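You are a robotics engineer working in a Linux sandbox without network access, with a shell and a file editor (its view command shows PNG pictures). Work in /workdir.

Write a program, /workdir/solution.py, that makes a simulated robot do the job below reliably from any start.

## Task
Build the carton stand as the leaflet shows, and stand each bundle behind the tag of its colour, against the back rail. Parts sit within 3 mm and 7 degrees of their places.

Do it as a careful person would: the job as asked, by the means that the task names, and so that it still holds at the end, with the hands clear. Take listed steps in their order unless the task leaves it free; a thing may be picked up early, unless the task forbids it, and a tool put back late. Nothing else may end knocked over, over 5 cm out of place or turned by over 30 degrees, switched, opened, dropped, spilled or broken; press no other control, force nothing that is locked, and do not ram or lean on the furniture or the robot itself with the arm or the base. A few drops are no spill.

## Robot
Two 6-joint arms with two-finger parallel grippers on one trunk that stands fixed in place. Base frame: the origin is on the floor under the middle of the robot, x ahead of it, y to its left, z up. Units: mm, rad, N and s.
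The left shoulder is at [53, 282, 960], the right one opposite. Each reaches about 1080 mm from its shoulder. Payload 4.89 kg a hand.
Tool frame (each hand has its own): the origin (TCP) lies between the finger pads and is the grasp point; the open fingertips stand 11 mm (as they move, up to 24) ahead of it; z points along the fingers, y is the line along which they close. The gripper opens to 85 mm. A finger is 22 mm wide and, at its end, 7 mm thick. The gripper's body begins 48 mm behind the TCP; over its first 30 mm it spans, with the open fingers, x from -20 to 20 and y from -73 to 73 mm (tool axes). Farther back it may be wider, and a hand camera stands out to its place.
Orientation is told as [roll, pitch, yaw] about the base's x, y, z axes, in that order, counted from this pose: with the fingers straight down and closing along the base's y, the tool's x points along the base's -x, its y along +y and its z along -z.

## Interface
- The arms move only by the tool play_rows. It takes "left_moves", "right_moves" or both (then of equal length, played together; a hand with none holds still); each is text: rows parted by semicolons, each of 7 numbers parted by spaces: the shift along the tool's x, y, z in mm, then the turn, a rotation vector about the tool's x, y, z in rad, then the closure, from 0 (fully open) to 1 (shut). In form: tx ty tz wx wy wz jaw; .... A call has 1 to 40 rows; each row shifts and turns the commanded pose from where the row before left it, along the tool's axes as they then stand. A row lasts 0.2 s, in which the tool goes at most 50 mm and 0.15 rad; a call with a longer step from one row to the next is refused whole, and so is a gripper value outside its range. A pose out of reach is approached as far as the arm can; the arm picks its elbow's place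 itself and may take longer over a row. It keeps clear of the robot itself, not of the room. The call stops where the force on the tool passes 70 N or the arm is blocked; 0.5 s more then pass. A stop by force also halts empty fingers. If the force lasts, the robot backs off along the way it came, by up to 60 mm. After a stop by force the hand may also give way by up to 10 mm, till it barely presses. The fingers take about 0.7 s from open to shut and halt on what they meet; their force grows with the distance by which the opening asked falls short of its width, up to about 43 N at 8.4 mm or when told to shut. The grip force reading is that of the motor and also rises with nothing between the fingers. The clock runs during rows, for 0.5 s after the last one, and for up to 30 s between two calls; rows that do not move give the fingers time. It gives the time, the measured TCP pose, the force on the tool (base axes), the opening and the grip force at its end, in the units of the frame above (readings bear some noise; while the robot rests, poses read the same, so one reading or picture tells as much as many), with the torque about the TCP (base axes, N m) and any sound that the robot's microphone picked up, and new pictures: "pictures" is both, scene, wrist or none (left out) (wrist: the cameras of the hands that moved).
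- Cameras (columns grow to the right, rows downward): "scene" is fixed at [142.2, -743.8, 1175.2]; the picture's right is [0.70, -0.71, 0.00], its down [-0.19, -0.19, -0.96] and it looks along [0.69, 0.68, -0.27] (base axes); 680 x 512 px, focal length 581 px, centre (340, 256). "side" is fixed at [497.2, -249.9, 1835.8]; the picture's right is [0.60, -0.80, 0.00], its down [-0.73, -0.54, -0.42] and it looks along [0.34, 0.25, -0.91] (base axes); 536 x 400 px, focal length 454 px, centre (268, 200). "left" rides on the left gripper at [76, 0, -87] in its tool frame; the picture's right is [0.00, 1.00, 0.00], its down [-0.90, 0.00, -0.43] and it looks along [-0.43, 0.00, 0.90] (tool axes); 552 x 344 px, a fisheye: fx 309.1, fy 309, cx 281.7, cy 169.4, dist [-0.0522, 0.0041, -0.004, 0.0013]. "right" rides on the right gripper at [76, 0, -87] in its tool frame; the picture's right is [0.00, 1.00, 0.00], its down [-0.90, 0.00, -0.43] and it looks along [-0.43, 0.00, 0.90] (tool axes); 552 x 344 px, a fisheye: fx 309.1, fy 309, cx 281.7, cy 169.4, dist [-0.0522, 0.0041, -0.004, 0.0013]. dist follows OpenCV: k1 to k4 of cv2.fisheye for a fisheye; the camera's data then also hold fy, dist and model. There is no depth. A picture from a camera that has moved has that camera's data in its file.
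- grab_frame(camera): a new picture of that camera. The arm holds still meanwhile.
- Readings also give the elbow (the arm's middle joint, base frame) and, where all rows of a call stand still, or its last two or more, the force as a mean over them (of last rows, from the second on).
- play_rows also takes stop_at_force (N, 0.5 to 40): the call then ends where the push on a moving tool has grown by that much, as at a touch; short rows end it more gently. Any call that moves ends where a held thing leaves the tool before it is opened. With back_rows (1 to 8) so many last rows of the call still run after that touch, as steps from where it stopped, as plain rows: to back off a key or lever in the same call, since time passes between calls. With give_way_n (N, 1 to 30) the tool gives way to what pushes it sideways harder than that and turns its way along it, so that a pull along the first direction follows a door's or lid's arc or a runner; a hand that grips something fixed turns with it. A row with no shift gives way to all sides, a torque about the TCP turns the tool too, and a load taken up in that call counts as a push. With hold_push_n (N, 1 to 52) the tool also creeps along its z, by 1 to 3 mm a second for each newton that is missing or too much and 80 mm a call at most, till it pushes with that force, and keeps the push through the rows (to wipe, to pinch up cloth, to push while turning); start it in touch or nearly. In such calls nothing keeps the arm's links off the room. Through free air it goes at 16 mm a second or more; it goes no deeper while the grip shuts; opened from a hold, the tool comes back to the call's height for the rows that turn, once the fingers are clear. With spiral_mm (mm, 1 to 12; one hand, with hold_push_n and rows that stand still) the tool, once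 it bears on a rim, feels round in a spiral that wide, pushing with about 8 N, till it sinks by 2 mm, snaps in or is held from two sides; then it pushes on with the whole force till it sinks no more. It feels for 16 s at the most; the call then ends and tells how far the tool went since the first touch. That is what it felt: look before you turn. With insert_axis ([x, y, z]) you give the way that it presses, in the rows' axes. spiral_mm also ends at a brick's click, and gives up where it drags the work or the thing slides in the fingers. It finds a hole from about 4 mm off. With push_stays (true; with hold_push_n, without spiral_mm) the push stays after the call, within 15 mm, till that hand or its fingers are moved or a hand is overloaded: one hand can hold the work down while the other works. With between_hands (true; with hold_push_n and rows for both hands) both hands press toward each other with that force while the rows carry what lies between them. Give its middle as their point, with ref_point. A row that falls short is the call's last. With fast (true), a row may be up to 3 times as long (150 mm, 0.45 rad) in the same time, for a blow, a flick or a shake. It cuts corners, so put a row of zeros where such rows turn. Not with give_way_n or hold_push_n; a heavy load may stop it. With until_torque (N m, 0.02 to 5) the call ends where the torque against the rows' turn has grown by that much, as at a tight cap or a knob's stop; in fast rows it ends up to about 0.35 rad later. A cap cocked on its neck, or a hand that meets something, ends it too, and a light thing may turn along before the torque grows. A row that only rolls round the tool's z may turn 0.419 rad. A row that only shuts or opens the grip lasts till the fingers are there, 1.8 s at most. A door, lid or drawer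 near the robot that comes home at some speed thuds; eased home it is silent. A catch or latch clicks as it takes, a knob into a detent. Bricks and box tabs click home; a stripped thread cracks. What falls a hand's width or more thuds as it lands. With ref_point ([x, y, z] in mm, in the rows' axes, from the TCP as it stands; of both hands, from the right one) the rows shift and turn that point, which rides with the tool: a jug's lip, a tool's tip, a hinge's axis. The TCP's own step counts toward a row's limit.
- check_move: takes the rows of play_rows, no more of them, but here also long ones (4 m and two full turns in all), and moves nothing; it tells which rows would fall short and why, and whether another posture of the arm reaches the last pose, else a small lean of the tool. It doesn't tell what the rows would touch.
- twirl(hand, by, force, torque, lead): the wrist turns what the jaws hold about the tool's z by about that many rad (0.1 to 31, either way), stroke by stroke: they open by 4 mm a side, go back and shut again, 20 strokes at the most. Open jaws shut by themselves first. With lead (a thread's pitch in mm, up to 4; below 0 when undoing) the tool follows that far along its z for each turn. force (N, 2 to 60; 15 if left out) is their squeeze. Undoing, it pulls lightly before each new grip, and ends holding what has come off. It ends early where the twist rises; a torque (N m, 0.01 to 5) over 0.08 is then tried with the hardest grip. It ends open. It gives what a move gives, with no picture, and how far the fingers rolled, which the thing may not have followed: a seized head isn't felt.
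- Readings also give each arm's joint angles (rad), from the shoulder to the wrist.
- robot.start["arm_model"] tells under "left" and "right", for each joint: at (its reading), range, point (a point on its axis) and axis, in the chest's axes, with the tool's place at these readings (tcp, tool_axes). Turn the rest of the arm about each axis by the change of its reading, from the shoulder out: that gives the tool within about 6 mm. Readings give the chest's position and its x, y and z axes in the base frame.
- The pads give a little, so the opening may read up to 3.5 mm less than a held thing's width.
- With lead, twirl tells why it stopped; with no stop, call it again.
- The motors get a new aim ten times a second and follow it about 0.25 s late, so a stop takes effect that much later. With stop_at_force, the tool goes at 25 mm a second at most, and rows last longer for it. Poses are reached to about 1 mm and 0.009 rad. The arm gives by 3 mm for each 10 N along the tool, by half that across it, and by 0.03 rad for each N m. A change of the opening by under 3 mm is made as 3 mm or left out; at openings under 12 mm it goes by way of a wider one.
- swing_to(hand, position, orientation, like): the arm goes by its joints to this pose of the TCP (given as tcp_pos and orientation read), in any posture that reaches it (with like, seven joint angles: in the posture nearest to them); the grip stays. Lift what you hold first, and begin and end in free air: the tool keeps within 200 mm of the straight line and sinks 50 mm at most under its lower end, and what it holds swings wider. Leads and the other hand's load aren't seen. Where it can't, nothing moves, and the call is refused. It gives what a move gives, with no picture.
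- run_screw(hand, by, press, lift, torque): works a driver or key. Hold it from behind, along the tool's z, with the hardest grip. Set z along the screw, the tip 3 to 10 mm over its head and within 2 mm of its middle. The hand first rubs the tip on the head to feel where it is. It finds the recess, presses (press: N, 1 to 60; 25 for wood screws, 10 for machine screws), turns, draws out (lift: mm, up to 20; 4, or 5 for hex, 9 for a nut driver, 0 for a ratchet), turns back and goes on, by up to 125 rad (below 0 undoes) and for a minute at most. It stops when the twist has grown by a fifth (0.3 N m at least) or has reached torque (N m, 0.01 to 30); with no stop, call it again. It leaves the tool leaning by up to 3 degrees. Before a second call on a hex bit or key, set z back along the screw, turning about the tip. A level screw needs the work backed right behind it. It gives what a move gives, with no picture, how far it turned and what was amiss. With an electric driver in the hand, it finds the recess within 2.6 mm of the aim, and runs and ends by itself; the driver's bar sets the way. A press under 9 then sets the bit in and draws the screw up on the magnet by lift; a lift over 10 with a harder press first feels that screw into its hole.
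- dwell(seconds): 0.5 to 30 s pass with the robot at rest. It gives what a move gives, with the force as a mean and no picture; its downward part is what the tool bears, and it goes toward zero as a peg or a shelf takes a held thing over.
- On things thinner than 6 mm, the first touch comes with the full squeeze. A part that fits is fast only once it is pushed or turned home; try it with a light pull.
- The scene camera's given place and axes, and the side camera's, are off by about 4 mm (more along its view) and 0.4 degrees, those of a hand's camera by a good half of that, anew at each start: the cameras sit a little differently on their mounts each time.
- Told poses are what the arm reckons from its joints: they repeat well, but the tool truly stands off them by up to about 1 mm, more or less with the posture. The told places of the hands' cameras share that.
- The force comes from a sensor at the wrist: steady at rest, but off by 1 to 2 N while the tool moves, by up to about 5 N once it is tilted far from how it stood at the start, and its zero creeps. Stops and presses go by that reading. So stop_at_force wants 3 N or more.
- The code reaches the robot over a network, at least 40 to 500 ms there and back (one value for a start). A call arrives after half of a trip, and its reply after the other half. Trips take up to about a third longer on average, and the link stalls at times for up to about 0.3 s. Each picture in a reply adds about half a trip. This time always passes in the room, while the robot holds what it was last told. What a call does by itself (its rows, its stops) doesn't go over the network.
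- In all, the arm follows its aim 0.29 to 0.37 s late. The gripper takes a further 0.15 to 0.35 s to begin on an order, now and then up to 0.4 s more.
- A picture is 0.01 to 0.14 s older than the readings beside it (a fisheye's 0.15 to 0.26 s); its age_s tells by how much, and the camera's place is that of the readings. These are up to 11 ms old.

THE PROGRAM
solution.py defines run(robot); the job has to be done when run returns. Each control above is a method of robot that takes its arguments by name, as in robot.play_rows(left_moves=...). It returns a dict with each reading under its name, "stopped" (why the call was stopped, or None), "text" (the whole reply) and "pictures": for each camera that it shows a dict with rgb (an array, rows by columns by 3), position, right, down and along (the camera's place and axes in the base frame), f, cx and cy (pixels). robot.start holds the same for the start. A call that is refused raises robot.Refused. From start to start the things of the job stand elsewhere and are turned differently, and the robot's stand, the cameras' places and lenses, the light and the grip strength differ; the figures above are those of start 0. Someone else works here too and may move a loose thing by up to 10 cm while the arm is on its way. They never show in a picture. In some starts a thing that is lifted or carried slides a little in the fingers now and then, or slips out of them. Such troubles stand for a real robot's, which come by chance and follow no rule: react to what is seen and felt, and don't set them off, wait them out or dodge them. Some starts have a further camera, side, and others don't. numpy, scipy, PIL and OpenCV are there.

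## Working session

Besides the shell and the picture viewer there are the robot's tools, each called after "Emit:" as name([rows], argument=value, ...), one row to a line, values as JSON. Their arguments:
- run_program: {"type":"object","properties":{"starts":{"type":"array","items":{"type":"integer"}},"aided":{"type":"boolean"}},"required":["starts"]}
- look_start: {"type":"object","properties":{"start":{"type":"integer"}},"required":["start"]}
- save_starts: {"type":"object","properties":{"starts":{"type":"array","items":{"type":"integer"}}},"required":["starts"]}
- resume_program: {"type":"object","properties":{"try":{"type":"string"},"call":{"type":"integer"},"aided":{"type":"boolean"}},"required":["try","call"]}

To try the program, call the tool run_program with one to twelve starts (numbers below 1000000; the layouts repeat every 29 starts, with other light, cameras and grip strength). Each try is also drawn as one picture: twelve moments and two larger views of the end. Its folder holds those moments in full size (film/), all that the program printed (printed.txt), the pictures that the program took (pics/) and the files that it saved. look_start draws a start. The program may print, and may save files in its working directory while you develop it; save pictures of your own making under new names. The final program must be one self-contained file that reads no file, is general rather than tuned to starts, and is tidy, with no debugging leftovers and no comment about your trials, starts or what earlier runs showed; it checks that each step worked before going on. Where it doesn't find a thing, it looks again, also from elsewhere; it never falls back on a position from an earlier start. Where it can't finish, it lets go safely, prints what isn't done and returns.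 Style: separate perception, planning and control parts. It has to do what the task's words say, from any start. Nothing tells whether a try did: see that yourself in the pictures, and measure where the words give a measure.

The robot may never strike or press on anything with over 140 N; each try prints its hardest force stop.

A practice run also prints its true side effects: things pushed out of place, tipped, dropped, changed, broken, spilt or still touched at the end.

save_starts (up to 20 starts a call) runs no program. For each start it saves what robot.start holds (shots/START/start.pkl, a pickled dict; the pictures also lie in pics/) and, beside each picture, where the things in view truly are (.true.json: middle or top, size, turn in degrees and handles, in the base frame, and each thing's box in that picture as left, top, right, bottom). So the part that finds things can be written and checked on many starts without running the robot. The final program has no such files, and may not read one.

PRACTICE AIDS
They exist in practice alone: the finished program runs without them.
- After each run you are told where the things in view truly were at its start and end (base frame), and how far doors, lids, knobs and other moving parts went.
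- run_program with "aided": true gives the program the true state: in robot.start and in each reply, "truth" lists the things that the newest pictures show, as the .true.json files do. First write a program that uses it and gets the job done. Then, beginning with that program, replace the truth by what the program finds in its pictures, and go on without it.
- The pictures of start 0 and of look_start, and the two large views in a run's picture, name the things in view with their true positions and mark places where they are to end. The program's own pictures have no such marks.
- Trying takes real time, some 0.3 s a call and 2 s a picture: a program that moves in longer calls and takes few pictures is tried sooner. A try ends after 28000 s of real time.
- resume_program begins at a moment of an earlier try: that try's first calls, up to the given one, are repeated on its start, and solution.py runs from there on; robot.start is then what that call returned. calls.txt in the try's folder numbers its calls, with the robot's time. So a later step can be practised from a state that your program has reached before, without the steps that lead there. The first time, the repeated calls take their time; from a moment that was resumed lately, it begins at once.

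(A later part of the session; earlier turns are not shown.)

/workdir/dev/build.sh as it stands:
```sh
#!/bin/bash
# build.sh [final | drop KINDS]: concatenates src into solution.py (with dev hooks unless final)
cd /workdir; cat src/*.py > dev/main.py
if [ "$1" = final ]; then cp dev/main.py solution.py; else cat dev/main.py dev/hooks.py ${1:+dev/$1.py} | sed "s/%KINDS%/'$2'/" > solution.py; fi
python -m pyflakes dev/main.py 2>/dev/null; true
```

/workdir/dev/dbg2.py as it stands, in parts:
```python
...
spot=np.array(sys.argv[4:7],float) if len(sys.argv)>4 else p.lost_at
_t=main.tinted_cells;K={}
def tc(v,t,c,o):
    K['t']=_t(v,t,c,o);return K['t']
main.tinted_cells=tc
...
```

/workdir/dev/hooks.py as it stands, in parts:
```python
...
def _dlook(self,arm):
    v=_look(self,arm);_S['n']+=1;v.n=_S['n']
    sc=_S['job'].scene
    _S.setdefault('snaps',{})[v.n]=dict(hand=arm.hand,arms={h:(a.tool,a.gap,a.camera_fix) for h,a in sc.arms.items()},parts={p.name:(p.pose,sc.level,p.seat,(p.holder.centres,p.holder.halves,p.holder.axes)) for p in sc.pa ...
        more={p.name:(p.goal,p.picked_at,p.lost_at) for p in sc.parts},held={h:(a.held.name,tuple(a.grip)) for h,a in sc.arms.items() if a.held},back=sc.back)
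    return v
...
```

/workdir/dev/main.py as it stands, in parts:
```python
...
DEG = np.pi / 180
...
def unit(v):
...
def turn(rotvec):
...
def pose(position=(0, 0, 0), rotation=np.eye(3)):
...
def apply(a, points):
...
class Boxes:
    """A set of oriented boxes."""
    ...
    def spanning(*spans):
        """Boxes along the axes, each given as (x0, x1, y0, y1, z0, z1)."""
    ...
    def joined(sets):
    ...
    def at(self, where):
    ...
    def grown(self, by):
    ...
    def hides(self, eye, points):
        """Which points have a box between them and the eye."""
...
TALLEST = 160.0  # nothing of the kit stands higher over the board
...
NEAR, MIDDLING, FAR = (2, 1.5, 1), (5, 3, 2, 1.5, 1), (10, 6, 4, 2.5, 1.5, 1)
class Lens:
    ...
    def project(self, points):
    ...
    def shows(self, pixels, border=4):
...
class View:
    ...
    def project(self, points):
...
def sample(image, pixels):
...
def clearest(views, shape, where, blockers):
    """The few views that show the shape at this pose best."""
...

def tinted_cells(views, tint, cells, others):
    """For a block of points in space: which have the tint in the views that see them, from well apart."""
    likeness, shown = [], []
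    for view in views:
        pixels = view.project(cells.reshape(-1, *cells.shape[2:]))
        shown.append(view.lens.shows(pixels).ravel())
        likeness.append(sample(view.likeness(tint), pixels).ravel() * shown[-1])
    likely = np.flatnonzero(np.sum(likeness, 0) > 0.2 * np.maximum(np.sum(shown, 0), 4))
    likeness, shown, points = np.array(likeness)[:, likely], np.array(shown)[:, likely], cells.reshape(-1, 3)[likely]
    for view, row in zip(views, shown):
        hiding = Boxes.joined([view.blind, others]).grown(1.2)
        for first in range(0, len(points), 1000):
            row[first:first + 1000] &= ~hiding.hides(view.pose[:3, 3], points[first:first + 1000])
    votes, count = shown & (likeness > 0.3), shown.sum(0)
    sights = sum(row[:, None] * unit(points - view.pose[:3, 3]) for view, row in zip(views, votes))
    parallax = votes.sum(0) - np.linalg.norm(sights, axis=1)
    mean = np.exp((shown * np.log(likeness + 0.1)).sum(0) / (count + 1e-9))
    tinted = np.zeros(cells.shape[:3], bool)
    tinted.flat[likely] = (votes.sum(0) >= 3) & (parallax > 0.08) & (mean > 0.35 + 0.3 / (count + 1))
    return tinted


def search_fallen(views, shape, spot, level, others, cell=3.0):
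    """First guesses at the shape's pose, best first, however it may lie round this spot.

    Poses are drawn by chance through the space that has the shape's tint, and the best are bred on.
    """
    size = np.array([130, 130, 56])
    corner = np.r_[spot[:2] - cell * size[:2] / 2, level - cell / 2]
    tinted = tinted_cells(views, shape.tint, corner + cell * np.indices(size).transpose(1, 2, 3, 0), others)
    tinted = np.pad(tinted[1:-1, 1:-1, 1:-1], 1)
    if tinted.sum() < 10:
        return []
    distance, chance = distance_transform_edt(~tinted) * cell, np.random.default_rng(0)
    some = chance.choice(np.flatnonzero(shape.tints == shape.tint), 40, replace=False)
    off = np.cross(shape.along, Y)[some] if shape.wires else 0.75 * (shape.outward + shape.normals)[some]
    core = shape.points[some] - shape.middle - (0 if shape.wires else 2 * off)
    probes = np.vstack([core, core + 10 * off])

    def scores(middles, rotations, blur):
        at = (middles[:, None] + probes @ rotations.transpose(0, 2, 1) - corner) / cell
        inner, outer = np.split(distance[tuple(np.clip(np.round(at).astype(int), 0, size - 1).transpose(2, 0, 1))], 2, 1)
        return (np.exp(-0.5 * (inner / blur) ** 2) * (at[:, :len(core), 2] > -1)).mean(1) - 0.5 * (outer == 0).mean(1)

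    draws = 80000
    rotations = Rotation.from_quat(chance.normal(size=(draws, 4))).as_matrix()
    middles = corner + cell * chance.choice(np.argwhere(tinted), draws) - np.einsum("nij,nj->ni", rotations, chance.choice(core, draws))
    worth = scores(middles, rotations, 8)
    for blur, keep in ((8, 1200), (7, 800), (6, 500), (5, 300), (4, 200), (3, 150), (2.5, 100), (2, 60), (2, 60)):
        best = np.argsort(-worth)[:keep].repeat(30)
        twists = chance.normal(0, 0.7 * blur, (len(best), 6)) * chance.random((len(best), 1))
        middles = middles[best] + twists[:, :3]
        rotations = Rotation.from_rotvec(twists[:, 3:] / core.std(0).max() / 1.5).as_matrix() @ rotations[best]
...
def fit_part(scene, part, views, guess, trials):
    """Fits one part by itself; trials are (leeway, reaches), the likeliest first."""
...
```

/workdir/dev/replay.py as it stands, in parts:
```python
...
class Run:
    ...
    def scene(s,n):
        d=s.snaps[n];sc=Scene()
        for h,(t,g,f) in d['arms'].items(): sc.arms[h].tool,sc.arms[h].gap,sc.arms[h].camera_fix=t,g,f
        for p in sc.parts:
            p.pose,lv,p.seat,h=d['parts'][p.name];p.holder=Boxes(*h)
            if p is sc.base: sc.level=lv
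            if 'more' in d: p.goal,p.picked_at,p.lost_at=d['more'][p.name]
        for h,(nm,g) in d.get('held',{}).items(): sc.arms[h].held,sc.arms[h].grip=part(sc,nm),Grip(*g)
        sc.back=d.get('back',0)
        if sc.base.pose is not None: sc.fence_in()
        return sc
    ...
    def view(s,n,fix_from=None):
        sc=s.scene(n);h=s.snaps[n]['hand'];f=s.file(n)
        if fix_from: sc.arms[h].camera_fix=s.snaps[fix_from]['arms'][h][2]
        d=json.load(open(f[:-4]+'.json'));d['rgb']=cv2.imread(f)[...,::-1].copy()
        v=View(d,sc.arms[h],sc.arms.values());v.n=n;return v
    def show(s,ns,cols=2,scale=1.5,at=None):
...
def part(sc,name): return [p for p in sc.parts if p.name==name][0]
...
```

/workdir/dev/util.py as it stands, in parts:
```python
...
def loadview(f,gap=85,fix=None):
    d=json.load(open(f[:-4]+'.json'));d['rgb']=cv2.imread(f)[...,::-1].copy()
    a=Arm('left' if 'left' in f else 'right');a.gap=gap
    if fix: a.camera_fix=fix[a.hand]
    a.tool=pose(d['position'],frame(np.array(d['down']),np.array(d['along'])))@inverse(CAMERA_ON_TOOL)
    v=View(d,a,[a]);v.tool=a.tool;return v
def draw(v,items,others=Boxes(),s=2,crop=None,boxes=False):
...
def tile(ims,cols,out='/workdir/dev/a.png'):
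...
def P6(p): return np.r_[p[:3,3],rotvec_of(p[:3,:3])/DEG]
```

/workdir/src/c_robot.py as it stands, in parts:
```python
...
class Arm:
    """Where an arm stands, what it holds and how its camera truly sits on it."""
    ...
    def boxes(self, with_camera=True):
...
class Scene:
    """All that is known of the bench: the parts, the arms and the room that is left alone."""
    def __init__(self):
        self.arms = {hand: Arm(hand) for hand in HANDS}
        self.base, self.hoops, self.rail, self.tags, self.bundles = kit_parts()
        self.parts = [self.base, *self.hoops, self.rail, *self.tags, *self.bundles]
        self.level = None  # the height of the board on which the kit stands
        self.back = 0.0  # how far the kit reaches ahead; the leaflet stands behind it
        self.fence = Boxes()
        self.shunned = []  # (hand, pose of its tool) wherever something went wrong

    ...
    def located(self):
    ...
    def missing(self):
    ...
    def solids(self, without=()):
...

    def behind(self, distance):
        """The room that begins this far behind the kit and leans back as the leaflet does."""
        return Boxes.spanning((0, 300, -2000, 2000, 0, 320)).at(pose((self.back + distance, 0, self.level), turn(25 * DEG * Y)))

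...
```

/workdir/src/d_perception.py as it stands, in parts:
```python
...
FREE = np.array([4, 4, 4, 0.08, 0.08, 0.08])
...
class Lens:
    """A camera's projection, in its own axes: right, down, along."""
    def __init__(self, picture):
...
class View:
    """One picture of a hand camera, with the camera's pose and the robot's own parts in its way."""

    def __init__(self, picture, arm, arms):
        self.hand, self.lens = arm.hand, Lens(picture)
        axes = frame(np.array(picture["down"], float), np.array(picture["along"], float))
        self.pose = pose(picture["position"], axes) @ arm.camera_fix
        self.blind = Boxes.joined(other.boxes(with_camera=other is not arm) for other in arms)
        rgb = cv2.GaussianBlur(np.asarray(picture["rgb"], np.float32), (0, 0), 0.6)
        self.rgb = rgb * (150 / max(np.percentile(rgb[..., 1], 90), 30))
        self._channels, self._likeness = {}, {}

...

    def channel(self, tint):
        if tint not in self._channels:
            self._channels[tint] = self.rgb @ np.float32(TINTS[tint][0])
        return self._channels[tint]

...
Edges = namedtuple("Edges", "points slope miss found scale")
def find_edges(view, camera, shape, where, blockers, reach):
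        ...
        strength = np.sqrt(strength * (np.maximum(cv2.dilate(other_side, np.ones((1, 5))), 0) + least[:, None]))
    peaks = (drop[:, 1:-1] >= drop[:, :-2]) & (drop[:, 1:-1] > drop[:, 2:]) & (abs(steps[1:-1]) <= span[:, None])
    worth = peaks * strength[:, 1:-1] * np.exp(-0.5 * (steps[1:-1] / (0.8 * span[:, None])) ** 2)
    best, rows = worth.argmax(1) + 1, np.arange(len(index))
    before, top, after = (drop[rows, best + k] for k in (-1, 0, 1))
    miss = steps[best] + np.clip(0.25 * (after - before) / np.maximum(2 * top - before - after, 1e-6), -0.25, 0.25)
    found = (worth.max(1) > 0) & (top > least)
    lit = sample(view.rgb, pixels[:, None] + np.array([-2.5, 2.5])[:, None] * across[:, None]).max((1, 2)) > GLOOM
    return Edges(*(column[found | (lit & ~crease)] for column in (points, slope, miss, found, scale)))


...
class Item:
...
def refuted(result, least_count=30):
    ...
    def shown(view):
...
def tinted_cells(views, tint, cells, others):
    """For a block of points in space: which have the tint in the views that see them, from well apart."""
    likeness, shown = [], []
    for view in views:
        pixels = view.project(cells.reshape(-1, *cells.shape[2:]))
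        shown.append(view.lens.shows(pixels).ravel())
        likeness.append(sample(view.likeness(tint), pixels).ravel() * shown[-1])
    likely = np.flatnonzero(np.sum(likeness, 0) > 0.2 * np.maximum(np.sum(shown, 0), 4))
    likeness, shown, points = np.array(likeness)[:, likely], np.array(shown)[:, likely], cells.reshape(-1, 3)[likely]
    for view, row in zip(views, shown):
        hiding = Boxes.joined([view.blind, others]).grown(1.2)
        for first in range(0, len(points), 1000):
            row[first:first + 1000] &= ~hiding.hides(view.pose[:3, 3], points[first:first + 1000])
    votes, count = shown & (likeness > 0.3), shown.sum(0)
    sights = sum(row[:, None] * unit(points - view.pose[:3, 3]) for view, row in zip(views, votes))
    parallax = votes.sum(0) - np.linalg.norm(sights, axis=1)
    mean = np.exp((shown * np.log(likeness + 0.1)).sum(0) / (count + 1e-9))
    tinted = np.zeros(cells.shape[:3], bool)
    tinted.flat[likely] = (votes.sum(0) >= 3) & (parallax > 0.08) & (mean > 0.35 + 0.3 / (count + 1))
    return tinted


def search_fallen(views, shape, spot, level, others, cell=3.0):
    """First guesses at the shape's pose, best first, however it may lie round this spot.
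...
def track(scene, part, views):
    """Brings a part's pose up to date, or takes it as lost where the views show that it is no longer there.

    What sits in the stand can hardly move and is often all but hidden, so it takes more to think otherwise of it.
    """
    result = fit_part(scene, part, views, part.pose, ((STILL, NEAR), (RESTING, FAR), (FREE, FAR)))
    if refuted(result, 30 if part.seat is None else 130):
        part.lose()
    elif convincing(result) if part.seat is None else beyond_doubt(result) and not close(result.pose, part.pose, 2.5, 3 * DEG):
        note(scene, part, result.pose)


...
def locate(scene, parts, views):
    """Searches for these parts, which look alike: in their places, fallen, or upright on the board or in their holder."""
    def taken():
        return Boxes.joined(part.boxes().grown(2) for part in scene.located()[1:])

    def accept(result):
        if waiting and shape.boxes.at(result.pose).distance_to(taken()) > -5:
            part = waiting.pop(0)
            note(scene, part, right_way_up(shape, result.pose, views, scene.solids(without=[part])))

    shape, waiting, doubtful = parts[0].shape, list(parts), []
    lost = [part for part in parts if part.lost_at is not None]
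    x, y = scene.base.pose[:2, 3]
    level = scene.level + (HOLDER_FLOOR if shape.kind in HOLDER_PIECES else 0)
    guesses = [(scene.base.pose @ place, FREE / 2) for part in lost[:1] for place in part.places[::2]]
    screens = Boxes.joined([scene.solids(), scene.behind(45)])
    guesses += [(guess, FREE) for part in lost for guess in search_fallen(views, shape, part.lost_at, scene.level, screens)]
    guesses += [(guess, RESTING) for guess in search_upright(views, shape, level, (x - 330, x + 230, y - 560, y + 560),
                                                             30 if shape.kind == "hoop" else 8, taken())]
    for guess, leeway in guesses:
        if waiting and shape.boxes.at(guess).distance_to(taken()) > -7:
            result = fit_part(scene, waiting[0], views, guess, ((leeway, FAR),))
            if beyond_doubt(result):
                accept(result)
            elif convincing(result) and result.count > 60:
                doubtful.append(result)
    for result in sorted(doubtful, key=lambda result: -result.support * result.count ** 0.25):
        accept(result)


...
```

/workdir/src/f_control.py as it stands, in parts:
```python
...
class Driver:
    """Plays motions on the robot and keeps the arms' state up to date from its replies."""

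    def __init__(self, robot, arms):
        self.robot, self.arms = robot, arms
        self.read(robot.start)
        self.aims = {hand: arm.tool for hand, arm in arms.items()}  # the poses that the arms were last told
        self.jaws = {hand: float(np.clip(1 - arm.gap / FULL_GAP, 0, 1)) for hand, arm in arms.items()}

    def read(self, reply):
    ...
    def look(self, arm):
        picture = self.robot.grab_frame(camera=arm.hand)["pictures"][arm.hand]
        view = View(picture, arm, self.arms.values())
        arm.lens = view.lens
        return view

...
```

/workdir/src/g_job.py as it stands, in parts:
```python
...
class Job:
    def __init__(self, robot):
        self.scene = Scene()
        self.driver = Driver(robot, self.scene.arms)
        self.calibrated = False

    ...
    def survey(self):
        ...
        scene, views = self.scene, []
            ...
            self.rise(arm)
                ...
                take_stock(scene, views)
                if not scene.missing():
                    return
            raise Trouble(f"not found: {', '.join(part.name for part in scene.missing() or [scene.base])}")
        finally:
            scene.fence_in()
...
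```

View /workdir/start0/pics/000_side.png

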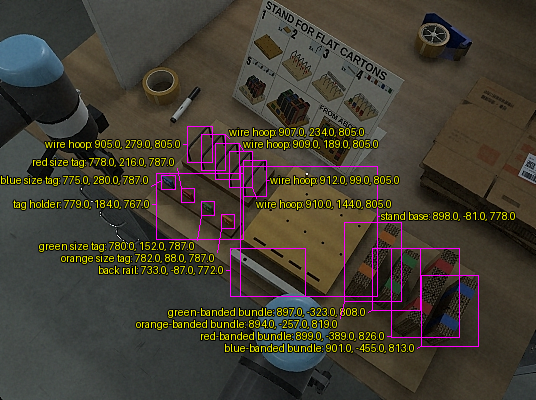

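```bash
cd /workdir; cp -r src old/src_017; cat > /tmp/p.py <<'EOF'
import re
def sub(path, a, b, n=1):
    s=open(path).read(); assert s.count(a)>=1,(path,a); assert n==0 or s.count(a)==n,(path,a,s.count(a)); open(path,'w').write(s.replace(a,b))
f='src/c_robot.py'
s=open(f).read()
i=s.index('    def behind(self, distance):')
s=s[:i]+'''    def on_bench(self, points, margin):
        """Which points lie over the stretch of the bench that the kit takes up, or before it."""
        (_, right), (back, left) = self.spread + np.outer((-1, 1), margin)
        return (points[..., 0] < back) & (points[..., 1] > right) & (points[..., 1] < left)

    def fence_in(self, unsure=False):
        """Leaves the room over the kit free; if unsure where the parts are, only the room over the tallest.

        Behind the kit the fence leans back, as the leaflet does.
        """
        unmoved = [boxes for part in self.located() for boxes in (part.holder, part.boxes())[:1 + (part.picked_at is None)]]
        corners = Boxes.joined(unmoved).corners().reshape(-1, 3)[:, :2]
        self.spread = np.array([np.minimum(corners.min(0), self.spread[0]), np.maximum(corners.max(0), self.spread[1])])
        (_, right), (back, left), level = *self.spread, self.level
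        ground = Boxes.spanning((0, 2000, -2000, 2000, 0, level + (TALLEST if unsure else 0)),
                                (0, 2000, left + 90, 2000, 0, level + TALLEST),
                                (0, 2000, -2000, right - 90, 0, level + TALLEST))
        leaflet = Boxes.spanning((0, 300, -2000, 2000, 0, 320)).at(pose((back + 25, 0, level), turn(25 * DEG * Y)))
        self.fence = Boxes.joined([ground, leaflet])


'''
open(f,'w').write(s)
sub(f,"        self.back = 0.0  # how far the kit reaches ahead; the leaflet stands behind it\n",
"        self.spread = np.outer((1, -1), (np.inf, np.inf))  # the least and the greatest x and y of the kit as laid out\n        self.taken_stock = False  # whether all parts have been found once\n")
f='src/d_perception.py'
sub(f,'''    def __init__(self, picture, arm, arms):
        self.hand, self.lens = arm.hand, Lens(picture)''','''    def __init__(self, picture, arm, scene):
        self.hand, self.lens, self.scene = arm.hand, Lens(picture), scene''')
sub(f,"for other in arms)","for other in scene.arms.values())")
sub(f,'''    def channel(self, tint):''','''    def before_bench(self, points):
        """Which points are seen against the bench round the kit, not against the leaflet or whatever lies about."""
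        if not self.scene.taken_stock:
            return np.ones(len(points), bool)
        eye = self.pose[:3, 3]
        share = (eye[2] - self.scene.level) / np.maximum(eye[2] - points[:, 2], 1e-3)
        return self.scene.on_bench(eye + share[:, None] * (points - eye), (20, 60))

    def channel(self, tint):''')
sub(f,"    return Edges(*(column[found | (lit & ~crease)] for","    telling = lit & ~crease & view.before_bench(points)\n    return Edges(*(column[found | telling] for")
sub(f,'''    votes, count = shown & (likeness > 0.3), shown.sum(0)
''','''    votes, count = shown & (likeness > 0.3) & [view.before_bench(points) for view in views], shown.sum(0)
''')
sub(f,'''    screens = Boxes.joined([scene.solids(), scene.behind(45)])
    guesses += [(guess, FREE) for part in lost for guess in search_fallen(views, shape, part.lost_at, scene.level, screens)]''',
'''    guesses += [(guess, FREE) for part in lost for guess in search_fallen(views, shape, part.lost_at, scene.level, scene.solids())]''')
sub(f,'''    if refuted(result, 30 if part.seat is None else 130):
''','''    if refuted(result) if part.seat is None else refuted(result, 130) and not scene.missing():
''')
f='src/f_control.py'
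sub(f,'''    def __init__(self, robot, arms):
        self.robot, self.arms = robot, arms
''','''    def __init__(self, robot, scene):
        self.robot, self.scene, self.arms = robot, scene, scene.arms
''')
sub(f,"for hand, arm in arms.items()}","for hand, arm in self.arms.items()}",2)
sub(f,"View(picture, arm, self.arms.values())","View(picture, arm, self.scene)")
f='src/g_job.py'
sub(f,"Driver(robot, self.scene.arms)","Driver(robot, self.scene)")
sub(f,'''                if not scene.missing():
                    return
''','''                if not scene.missing():
                    scene.taken_stock = True
                    return
''')
sub('dev/hooks.py',"back=sc.back)","spread=sc.spread,stock=sc.taken_stock)")
sub('dev/replay.py',"        sc.back=d.get('back',0)\n","""        if 'spread' in d: sc.spread,sc.taken_stock=d['spread'],d['stock']
        else:
            full=[k for k in sorted(s.snaps) if all(v[0] is not None for v in s.snaps[k]['parts'].values())]
            if full and full[0]<n: sc.spread,sc.taken_stock=s.scene(full[0]).spread,True
""")
sub('dev/replay.py',"View(d,sc.arms[h],sc.arms.values())","View(d,sc.arms[h],sc)")
sub('dev/util.py',"    a=Arm('left' if 'left' in f else 'right');a.gap=gap","    sc=Scene();h='left' if 'left' in f else 'right';sc.arms={h:sc.arms[h]};a=sc.arms[h];a.gap=gap")
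sub('dev/util.py',"View(d,a,[a])","View(d,a,sc)")
EOF
python /tmp/p.py && dev/build.sh && grep -n "\.back\b\|behind(" src/*.py dev/*.py | grep -v "^dev/main"; export OMP_NUM_THREADS=1; cd dev; (python fallen.py 017_start16 017_start17 016_start13 016_start8 > f1.txt 2>&1 &); python fallen.py 017_start18 017_start19 016_start10 015_start10; sleep 20; cat f1.txt
```

```text
src/e_planning.py:383:    means = (Mover.to_first_place, Mover.to_other_place, Mover.leaning, Mover.by_both_hands, Mover.back)
src/g_job.py:293:        plan = Mover(self.scene, arm.held).back()
017_start18 127 hoop 1 lost [869.  64. 845.] -> (array([869., -42., 789.]), array([ 0.  ,  0.99, -0.13])) [] try 2 [(0.98, 460)] 6s
017_start18 185 back rail lost [ 854. -182.  888.] -> None ['back rail'] try 11 [(0.48, 296)] 11s
017_start19 111 hoop 4 lost [856. 311. 846.] -> (array([857., 220., 791.]), array([-0., -1., -0.])) [] try 2 [(0.97, 472)] 5s
017_start19 160 back rail lost [789. -20. 888.] -> None ['back rail'] try 10 [(0.46, 335)] 9s
016_start10 139 back rail lost [670. -21. 800.] -> (array([673., -13., 771.]), array([ 0., -0.,  1.])) [] try 2 [(1.0, 496)] 4s
016_start10 303 blue bundle lost [ 814. -306.  991.] -> (array([ 823., -235.,  812.]), array([-0., -0.,  1.])) [] try 3 [(1.0, 651)] 6s
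016_start10 332 blue bundle lost [ 823. -235.  832.] -> (array([ 822., -235.,  812.]), array([-0., -0.,  1.])) [] try 2 [(0.98, 688)] 6s
017_start16 44 hoop 5 lost [ 874. -199.  845.] -> (array([ 886., -338.,  803.]), array([ 0.,  0., -1.])) [] try 6 [(0.95, 447)] 6s
017_start17 43 hoop 5 lost [907.  47. 843.] -> (array([909., -35., 782.]), array([ 0., -1., -0.])) [] try 6 [(0.99, 286)] 5s
017_start17 159 back rail lost [720. -20. 817.] -> (array([721., -16., 771.]), array([-0., -0.,  1.])) [] try 2 [(1.0, 538)] 6s
017_start17 239 orange tag lost [775. 125. 852.] -> (array([779.,  94., 782.]), array([ 1.,  0., -0.])) [] try 2 [(0.92, 370)] 3s
016_start13 194 blue tag lost [725. 395. 846.] -> (array([729., 359., 793.]), array([-0.01, -1.  , -0.  ])) [] try 2 [(1.0, 270)] 3s
016_start13 265 orange bundle lost [ 825. -145.  848.] -> (array([ 815., -147.,  820.]), array([-0.,  0.,  1.])) [] try 2 [(0.97, 678)] 9s
```

```bash
cd /workdir/dev; export OMP_NUM_THREADS=1; python dbg2.py 017_start18 186 10; cp a.png b.png; python -c "
from replay import *
r=Run('017_start18');ns=[n for n in sorted(r.snaps) if n>=186][:9];r.show(ns,3,1)"
```

```text
8.318108797073364 13405
[ 911.67 -164.74  817.89 -161.18   -5.93  -62.7 ] [ 921.03 -162.81  807.66] -> [ 912.22 -165.22  812.44 -158.66   -4.61  -70.3 ] 0.32 254
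[ 922.7  -108.86  803.03  149.91  -10.36   66.1 ] [ 932.56 -113.05  794.01] -> [ 919.97 -112.27  806.8   155.11   -9.45   69.73] 0.27 223
[ 941.4  -185.2   787.03  -68.48    2.93  164.46] [ 931.47 -184.6   796.88] -> [ 942.13 -183.29  783.66  -64.37    0.67  167.11] 0.48 293
[ 935.75 -179.99  786.55  -49.9     0.34  172.  ] [ 928.25 -179.87  798.38] -> [ 941.78 -183.2   783.15  -62.05    0.56  167.99] 0.48 296
[ 916.8  -150.07  812.48    6.18  137.04   -9.47] [ 926.15 -152.17  802.27] -> [ 917.57 -153.48  808.77    3.34  132.5    -3.92] 0.38 217
[ 912.23 -175.83  815.64  160.54   -2.98   64.03] [ 921.79 -177.62  805.57] -> [ 916.58 -178.92  809.65  161.52   -1.45   78.41] 0.43 242
[ 923.46 -111.22  805.93  157.2    -8.36   57.97] [ 932.28 -114.48  795.55] -> [ 922.64 -113.69  805.54  164.9    -3.95   65.36] 0.31 214
[ 911.68 -108.52  810.33   -0.64  126.38   -5.65] [ 922.92 -109.46  802.05] -> [ 916.4  -110.46  811.32    1.06  124.66   -1.06] 0.38 199
```

View /workdir/dev/b.png

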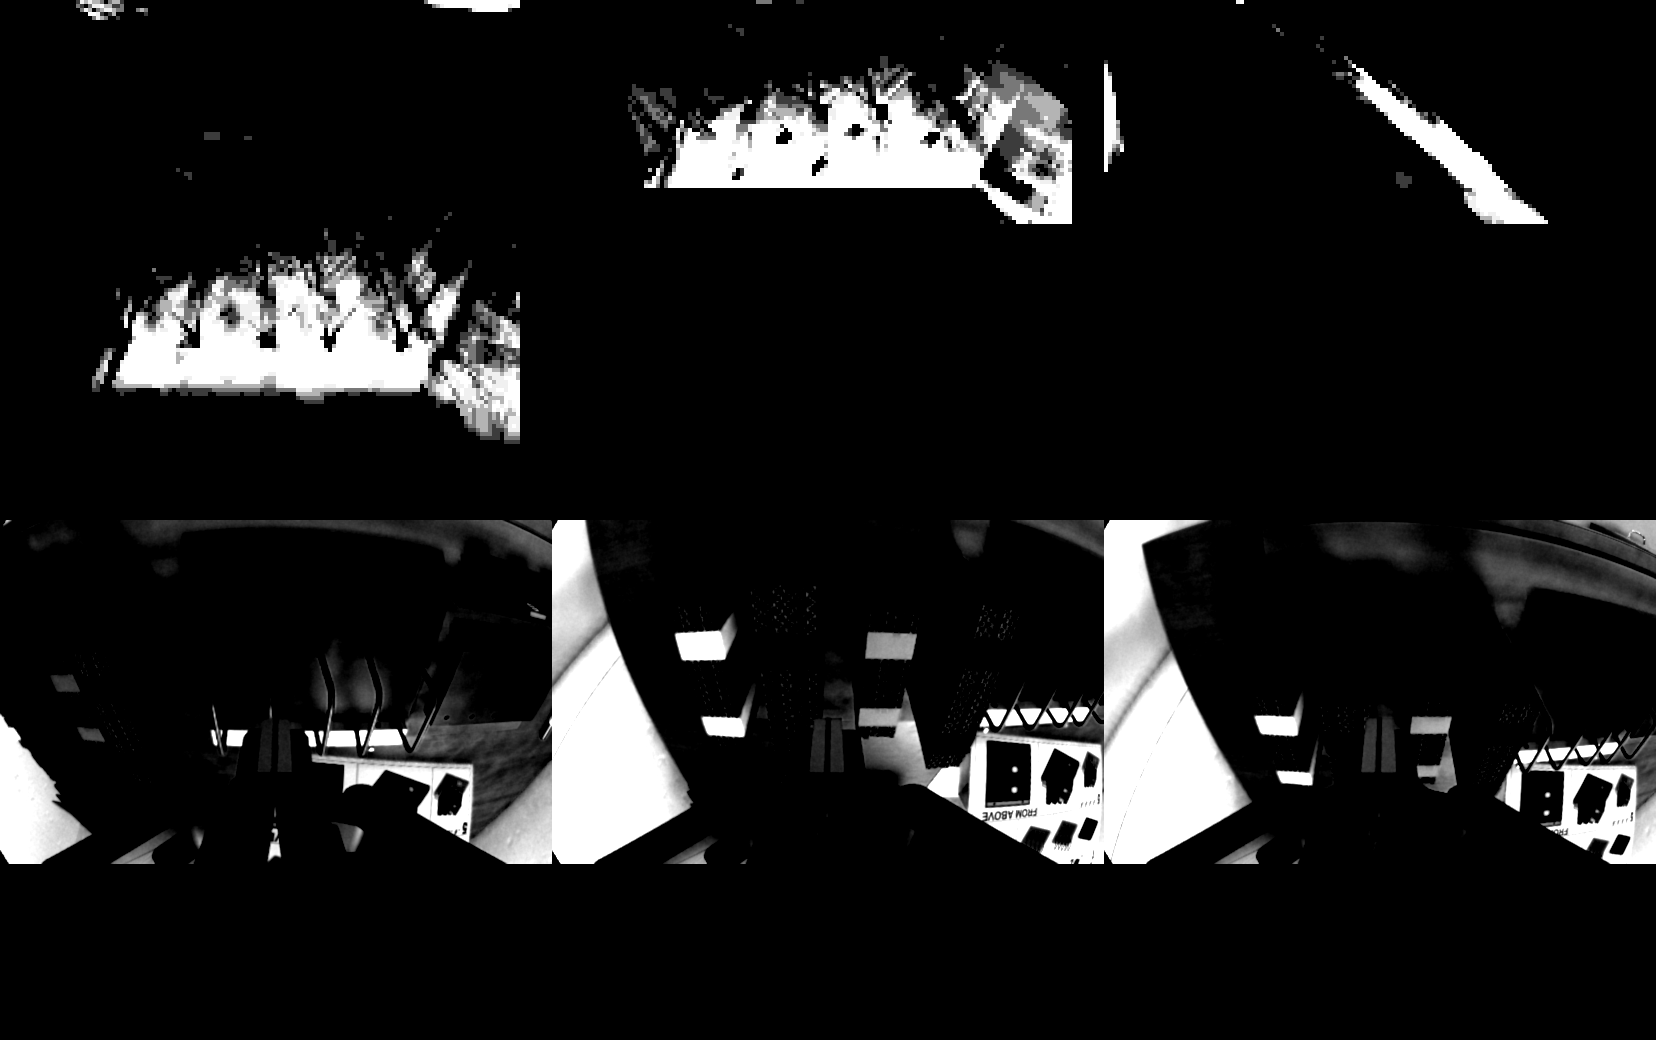

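View /workdir/dev/a.png

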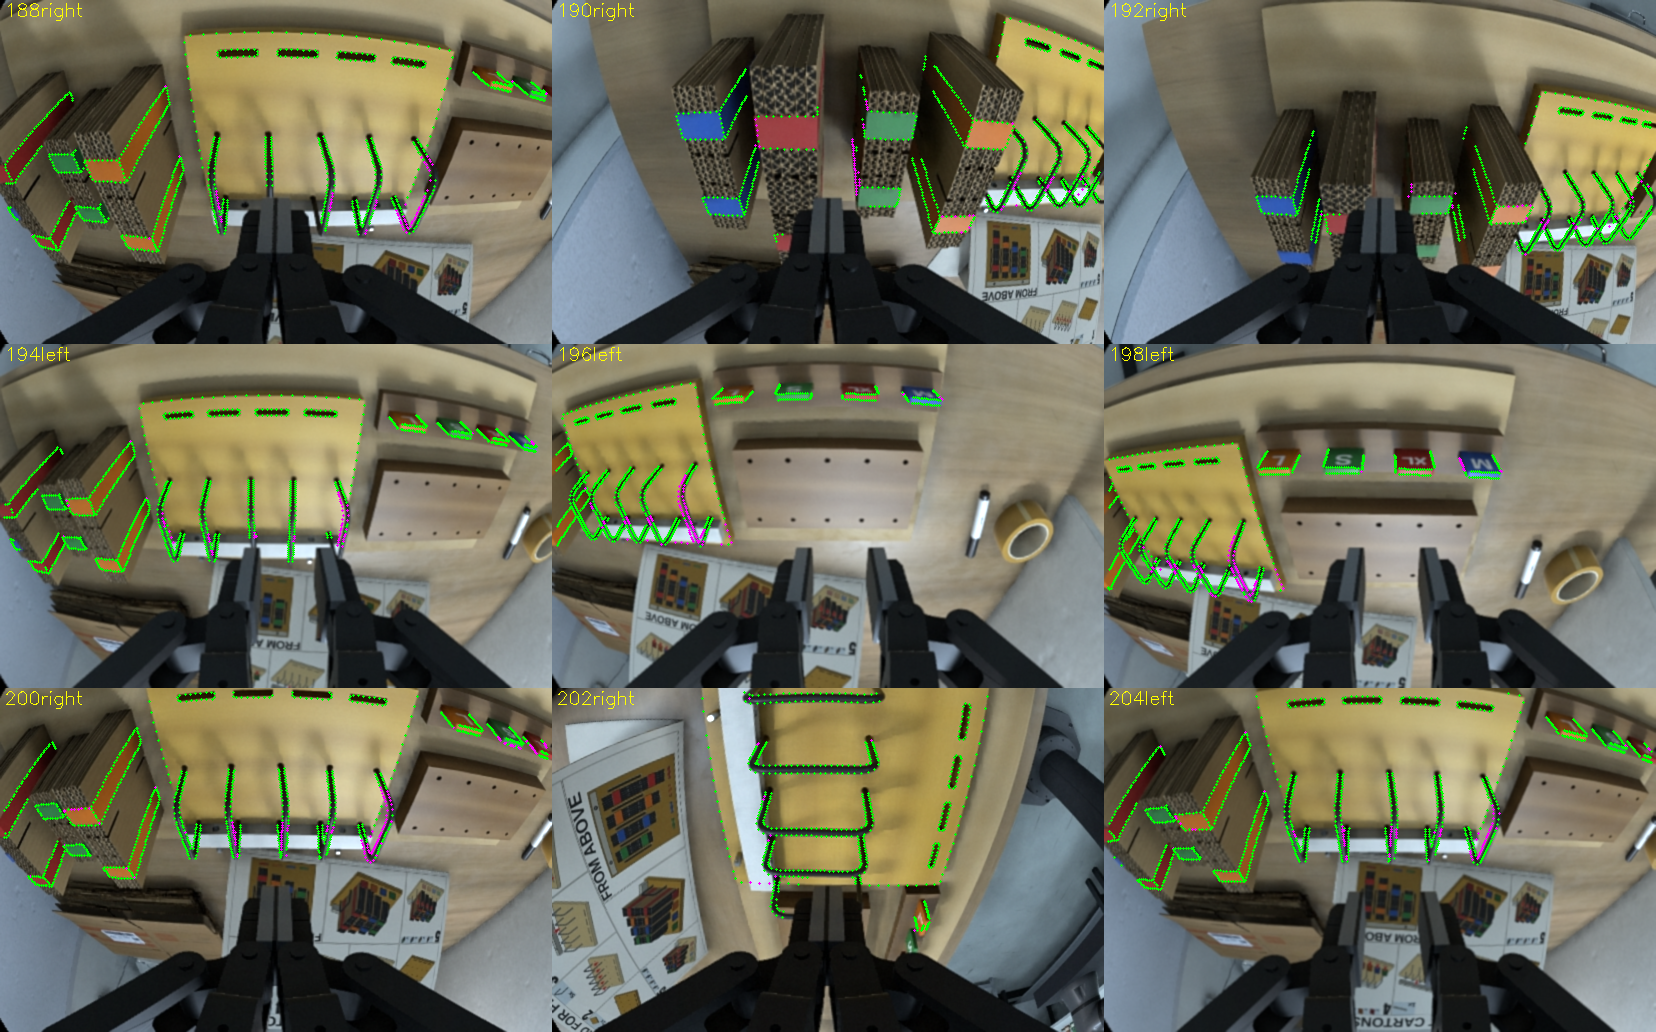

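```bash
cd /workdir; cat > /tmp/sub.py <<'EOF'
def sub(path, a, b, n=1):
    path='/workdir/'+path
    s=open(path).read(); assert s.count(a)>=1,(path,a); assert n==0 or s.count(a)==n,(path,a,s.count(a)); open(path,'w').write(s.replace(a,b))
def span(path, a, b, new):
    """replaces from the start of a up to the start of b"""
    path='/workdir/'+path
    s=open(path).read(); assert s.count(a)==1,(a,s.count(a)); i=s.index(a); j=s.index(b,i+1) if b else len(s); open(path,'w').write(s[:i]+new+s[j:])
A,B,C,D,E,F,G=['src/'+n+'.py' for n in 'a_geometry b_kit c_robot d_perception e_planning f_control g_job'.split()]
EOF
cp /tmp/sub.py dev/sub.py; cat > /tmp/p.py <<'EOF'
from sub import *
span(D,'def tinted_cells(','    draws = 80000','''def tinted_cells(views, tint, cells, others):
    """For a block of points in space: how much each has the tint in all views that see it, if they do from well apart."""
    likeness, shown = [], []
    for view in views:
        pixels = view.project(cells.reshape(-1, *cells.shape[2:]))
        shown.append(view.lens.shows(pixels).ravel())
        likeness.append(sample(view.likeness(tint), pixels).ravel() * shown[-1])
    likely = np.flatnonzero(np.sum(likeness, 0) > 0.2 * np.maximum(np.sum(shown, 0), 4))
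    likeness, shown, points = np.array(likeness)[:, likely], np.array(shown)[:, likely], cells.reshape(-1, 3)[likely]
    for view, row, like in zip(views, shown, likeness):
        hiding = Boxes.joined([view.blind, others]).grown(1.2)
        row &= view.before_bench(points) | (like < 0.3)
        for some in np.array_split(np.flatnonzero(row), row.sum() // 1000 + 1):
            row[some] = ~hiding.hides(view.pose[:3, 3], points[some])
    votes, count = shown & (likeness > 0.3), shown.sum(0)
    sights = sum(row[:, None] * unit(points - view.pose[:3, 3]) for view, row in zip(views, votes))
    parallax = votes.sum(0) - np.linalg.norm(sights, axis=1)
    mean = np.exp((shown * np.log(likeness + 0.1)).sum(0) / (count + 1e-9))
    tinted = np.zeros(cells.shape[:3], np.float32)
    tinted.flat[likely] = (votes.sum(0) >= 3) * (parallax > 0.08) * (mean - 0.3 / (count + 1))
    return tinted


def search_fallen(views, shape, spot, level, others, cell=3.0):
    """First guesses at the shape's pose, best first, however it may lie round this spot.

    Poses are drawn by chance through the space that has the shape's tint, and the best are bred on.
    Faces count as they are turned up to the light: they should have the tint, and what is beside them not.
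    """
    size = np.array([130, 130, 56])
    corner = np.r_[spot[:2] - cell * size[:2] / 2, level - cell / 2]
    tint = tinted_cells(views, shape.tint, corner + cell * np.indices(size).transpose(1, 2, 3, 0), others)
    tint = np.pad(tint[1:-1, 1:-1, 1:-1], 1)
    tinted = tint > 0.35
    if tinted.sum() < 10:
        return []
    distance, chance = distance_transform_edt(~tinted) * cell, np.random.default_rng(0)
    some = chance.choice(np.flatnonzero(shape.tints == shape.tint), 40 if shape.wires else 64, replace=False)
    outward = np.cross(shape.along, Y)[some] if shape.wires else shape.outward[some]
    core = shape.points[some] - shape.middle - (0 if shape.wires else 2.5 * outward + shape.normals[some])
    probes = np.vstack([core, core + 9 * outward])

    def scores(middles, rotations, blur):
        at = (middles[:, None] + probes @ rotations.transpose(0, 2, 1) - corner) / cell
        inner, outer = np.split(np.ravel_multi_index(np.round(at).astype(int).transpose(2, 0, 1), size, mode="clip"), 2, 1)
        merit = np.exp(-0.5 * (distance.flat[inner] / blur) ** 2) + tint.flat[inner] - tint.flat[outer]
        light = np.clip(0.25 + rotations[:, 2] @ shape.normals[some].T, 0, 1)
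        return (light * merit * (at[:, :len(core), 2] > -1)).sum(1) / light.sum(1)

''')
sub('dev/dbg2.py',"K['t']=_t(v,t,c,o);return K['t']","x=_t(v,t,c,o);K['t']=x>.35;return x")
EOF
cd dev; python /tmp/p.py && ./build.sh; export OMP_NUM_THREADS=1; (python fallen.py 017_start16 017_start17 016_start13 016_start8 > f1.txt 2>&1 &); python fallen.py 017_start18 017_start19 016_start10 015_start10; sleep 10; cat f1.txt
```

```text
017_start18 127 hoop 1 lost [869.  64. 845.] -> (array([869., -42., 789.]), array([-0.  , -0.99, -0.13])) [] try 2 [(0.97, 457)] 5s
017_start18 185 back rail lost [ 854. -182.  888.] -> None ['back rail'] try 16 [(0.48, 270)] 11s
017_start19 111 hoop 4 lost [856. 311. 846.] -> (array([857., 220., 791.]), array([0., 1., 0.])) [] try 2 [(0.97, 472)] 4s
017_start19 160 back rail lost [789. -20. 888.] -> None ['back rail'] try 9 [(0.44, 30)] 9s
016_start10 139 back rail lost [670. -21. 800.] -> (array([673., -13., 771.]), array([ 0., -0.,  1.])) [] try 2 [(1.0, 496)] 5s
016_start10 303 blue bundle lost [ 814. -306.  991.] -> (array([ 823., -235.,  812.]), array([0., 0., 1.])) [] try 4 [(1.0, 651)] 7s
016_start10 332 blue bundle lost [ 823. -235.  832.] -> (array([ 822., -235.,  812.]), array([0., 0., 1.])) [] try 2 [(0.98, 688)] 7s
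017_start16 44 hoop 5 lost [ 874. -199.  845.] -> (array([ 885., -338.,  803.]), array([ 0.,  0., -1.])) [] try 6 [(0.96, 447)] 5s
017_start17 43 hoop 5 lost [907.  47. 843.] -> (array([909., -35., 782.]), array([-0.,  1., -0.])) [] try 6 [(0.99, 275)] 5s
017_start17 159 back rail lost [720. -20. 817.] -> (array([721., -15., 771.]), array([0., 0., 1.])) [] try 2 [(1.0, 538)] 6s
017_start17 239 orange tag lost [775. 125. 852.] -> (array([779.,  94., 782.]), array([1.  , 0.03, 0.  ])) [] try 2 [(0.89, 384)] 4s
016_start13 194 blue tag lost [725. 395. 846.] -> (array([729., 359., 793.]), array([-0.01, -1.  , -0.  ])) [] try 2 [(1.0, 270)] 4s
016_start13 265 orange bundle lost [ 825. -145.  848.] -> (array([ 815., -147.,  820.]), array([-0., -0.,  1.])) [] try 2 [(0.97, 678)] 10s
```

```bash
cd /workdir/dev; export OMP_NUM_THREADS=1; python dbg2.py 017_start18 186 10; cat > /tmp/q.py <<'EOF'
import sys;sys.path.insert(0,'/workdir/dev')
from replay import *
r=Run('017_start18');ns=[n for n in sorted(r.snaps) if n>=186][:10]
sc=r.scene(ns[-1]);views=[r.view(n) for n in ns];p=sc.rail
print(P6(sc.base.pose))
g=pose((930,-183,789),sc.base.pose[:3,:3]@turn(np.pi/2*Y))@pose(-p.shape.middle)
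x=fit_part(sc,p,views,g,((FREE,FAR),));print(P6(x.pose),apply(x.pose,p.shape.middle),x.support,x.count)
others=sc.solids();vs=clearest(views,p.shape,g,others);print([v.n for v in vs])
tile([draw(v,[(p.shape,g)],others,s=3,crop=(120,100,420,300)) for v in vs if v.n!=202]+[draw(views[7],[(p.shape,g)],others,s=3,crop=(100,0,400,200))],2)
EOF
python /tmp/q.py
```

```text
7.813467502593994 12788
[ 935.98 -182.22  778.12  -27.95    3.88  175.71] [ 931.65 -181.54  791.41] -> [ 939.3  -185.4   775.1   -34.04    4.24  173.12] 0.42 261
[ 944.14 -162.28  777.35   -1.97  -28.92   -1.38] [ 937.38 -161.73  789.59] -> [ 942.33 -166.21  781.98   -0.26  -39.1    -0.89] 0.41 277
[ 937.98 -183.18  780.74  -38.84    4.13  172.61] [ 932.   -182.38  793.37] -> [ 942.   -184.11  781.93  -59.4     0.43  168.93] 0.47 294
[ 926.31 -180.1   805.44   -1.42  156.36    1.16] [ 931.92 -179.85  792.62] -> [ 924.63 -181.24  803.52    1.33  152.47   -0.25] 0.39 286
[ 946.98 -153.33  794.47 -148.31   -0.08  101.66] [ 933.93 -153.3   789.42] -> [ 946.11 -153.85  792.09 -135.      1.04  118.06] 0.41 213
[ 933.71 -157.59  779.57   -5.89  -19.94   -5.59] [ 929.02 -155.95  792.66] -> [ 934.04 -162.15  779.32   -2.32  -22.96   -2.92] 0.43 206
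[ 923.31 -171.54  806.78 -175.68   -1.44  -34.17] [ 928.55 -171.25  793.8 ] -> [ 924.31 -171.74  804.1   175.09   -1.36   40.26] 0.39 264
[ 932.37 -164.27  781.26  -36.18   -1.    175.97] [ 926.84 -164.41  794.12] -> [ 940.92 -164.52  781.15  -54.71    0.31  170.6 ] 0.38 240
[ 842.44 -181.73  781.33   -0.      0.     -1.06]
[ 917.06 -183.29  789.67    0.76   89.04   -0.65] [ 931.05 -183.51  789.9 ] 0.915129151291513 271
[204, 200, 206, 202]
```

View /workdir/dev/a.png

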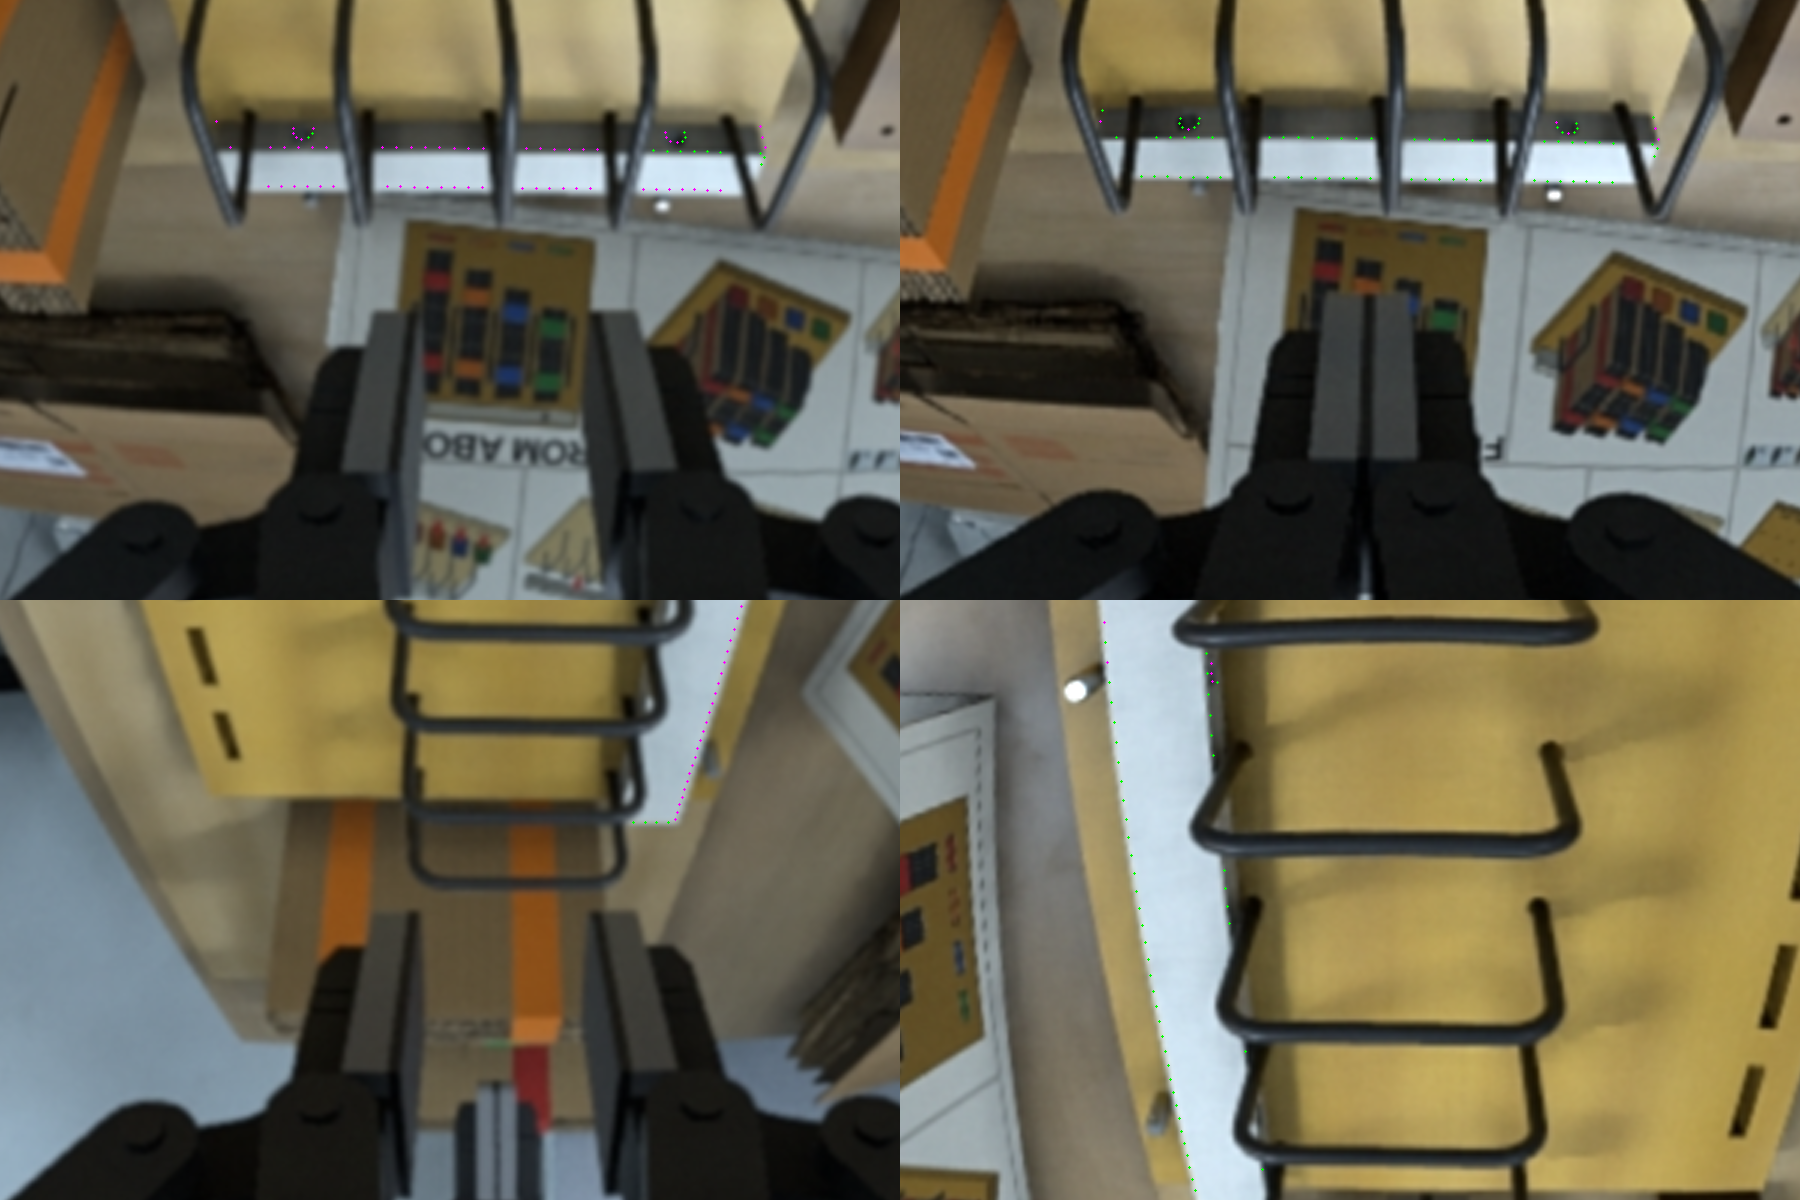

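```bash
cd /workdir/dev; export OMP_NUM_THREADS=1; python dbg2.py 017_start19 161 10; cat > /tmp/q.py <<'EOF'
import sys;sys.path.insert(0,'/workdir/dev')
from replay import *
r=Run('017_start19');ns=[n for n in sorted(r.snaps) if n>=161][:10]
sc=r.scene(ns[0]);views=[r.view(n) for n in ns];p=sc.rail
print(P6(sc.base.pose),sc.spread)
g=pose((859,-21,855),turn(-8*DEG*Z)@turn(np.pi/2*Y))@pose(-p.shape.middle)
x=fit_part(sc,p,views,g,((FREE,FAR),));print(P6(x.pose),apply(x.pose,p.shape.middle),x.support,x.count)
others=sc.solids();vs=clearest(views,p.shape,g,others);print([v.n for v in vs])
tile([draw(v,[(p.shape,x.pose)],others,s=1) for v in views[:9]],3)
EOF
cp a.png b.png; python /tmp/q.py
```

```text
5.192670822143555 6237
[800.52  30.94 795.52  21.81  11.06  96.18] [815.88  27.   835.49] -> [801.66  29.19 797.73  18.44  11.71  94.42] 0.25 386
[837.92  61.72 821.35  75.9   63.48 -84.72] [827.09  20.16 823.5 ] -> [838.09  61.23 822.91  77.66  62.53 -83.35] 0.46 262
[ 833.07 -100.43  812.12  -59.84  -75.26  -61.82] [824.45 -58.3  812.18] -> [ 827.94 -101.52  814.44  -65.87  -71.52  -60.62] 0.50 261
[821.08  25.6  788.19  -3.06   5.71 -98.5 ] [825.07  24.06 830.97] -> [820.84  25.03 787.29  -5.42   3.45 -99.17] 0.34 352
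[806.52  34.84 793.26  21.32   5.21  95.41] [819.17  28.1  833.81] -> [806.43  35.37 793.69  19.19   4.84  92.77] 0.19 372
[810.29  80.48 849.62  38.33 127.7   46.79] [841.46  96.1  824.45] -> [810.54  82.13 851.61  37.29 130.77  46.5 ] 0.15 301
[859.02 -19.46 764.38   4.83   0.73 178.81] [861.34 -19.14 807.32] -> [860.83 -20.39 760.79   0.04   2.19 179.92] 0.78 314
[873.7   -4.19 807.54 -51.7    3.99  56.39] [859.47  25.31 835.4 ] -> [877.26  -1.91 809.81 -50.04  -0.44  59.17] 0.13 374
[835.07 -20.82 780.95   0.    -0.    -0.01] [[ 661.3  -454.8 ]
 [ 960.41  377.7 ]]
[845.14 -18.73 855.48   6.74  89.41  -6.87] [858.98 -20.84 855.58] 0.9925650557620818 538
[169, 163, 179, 175]
```

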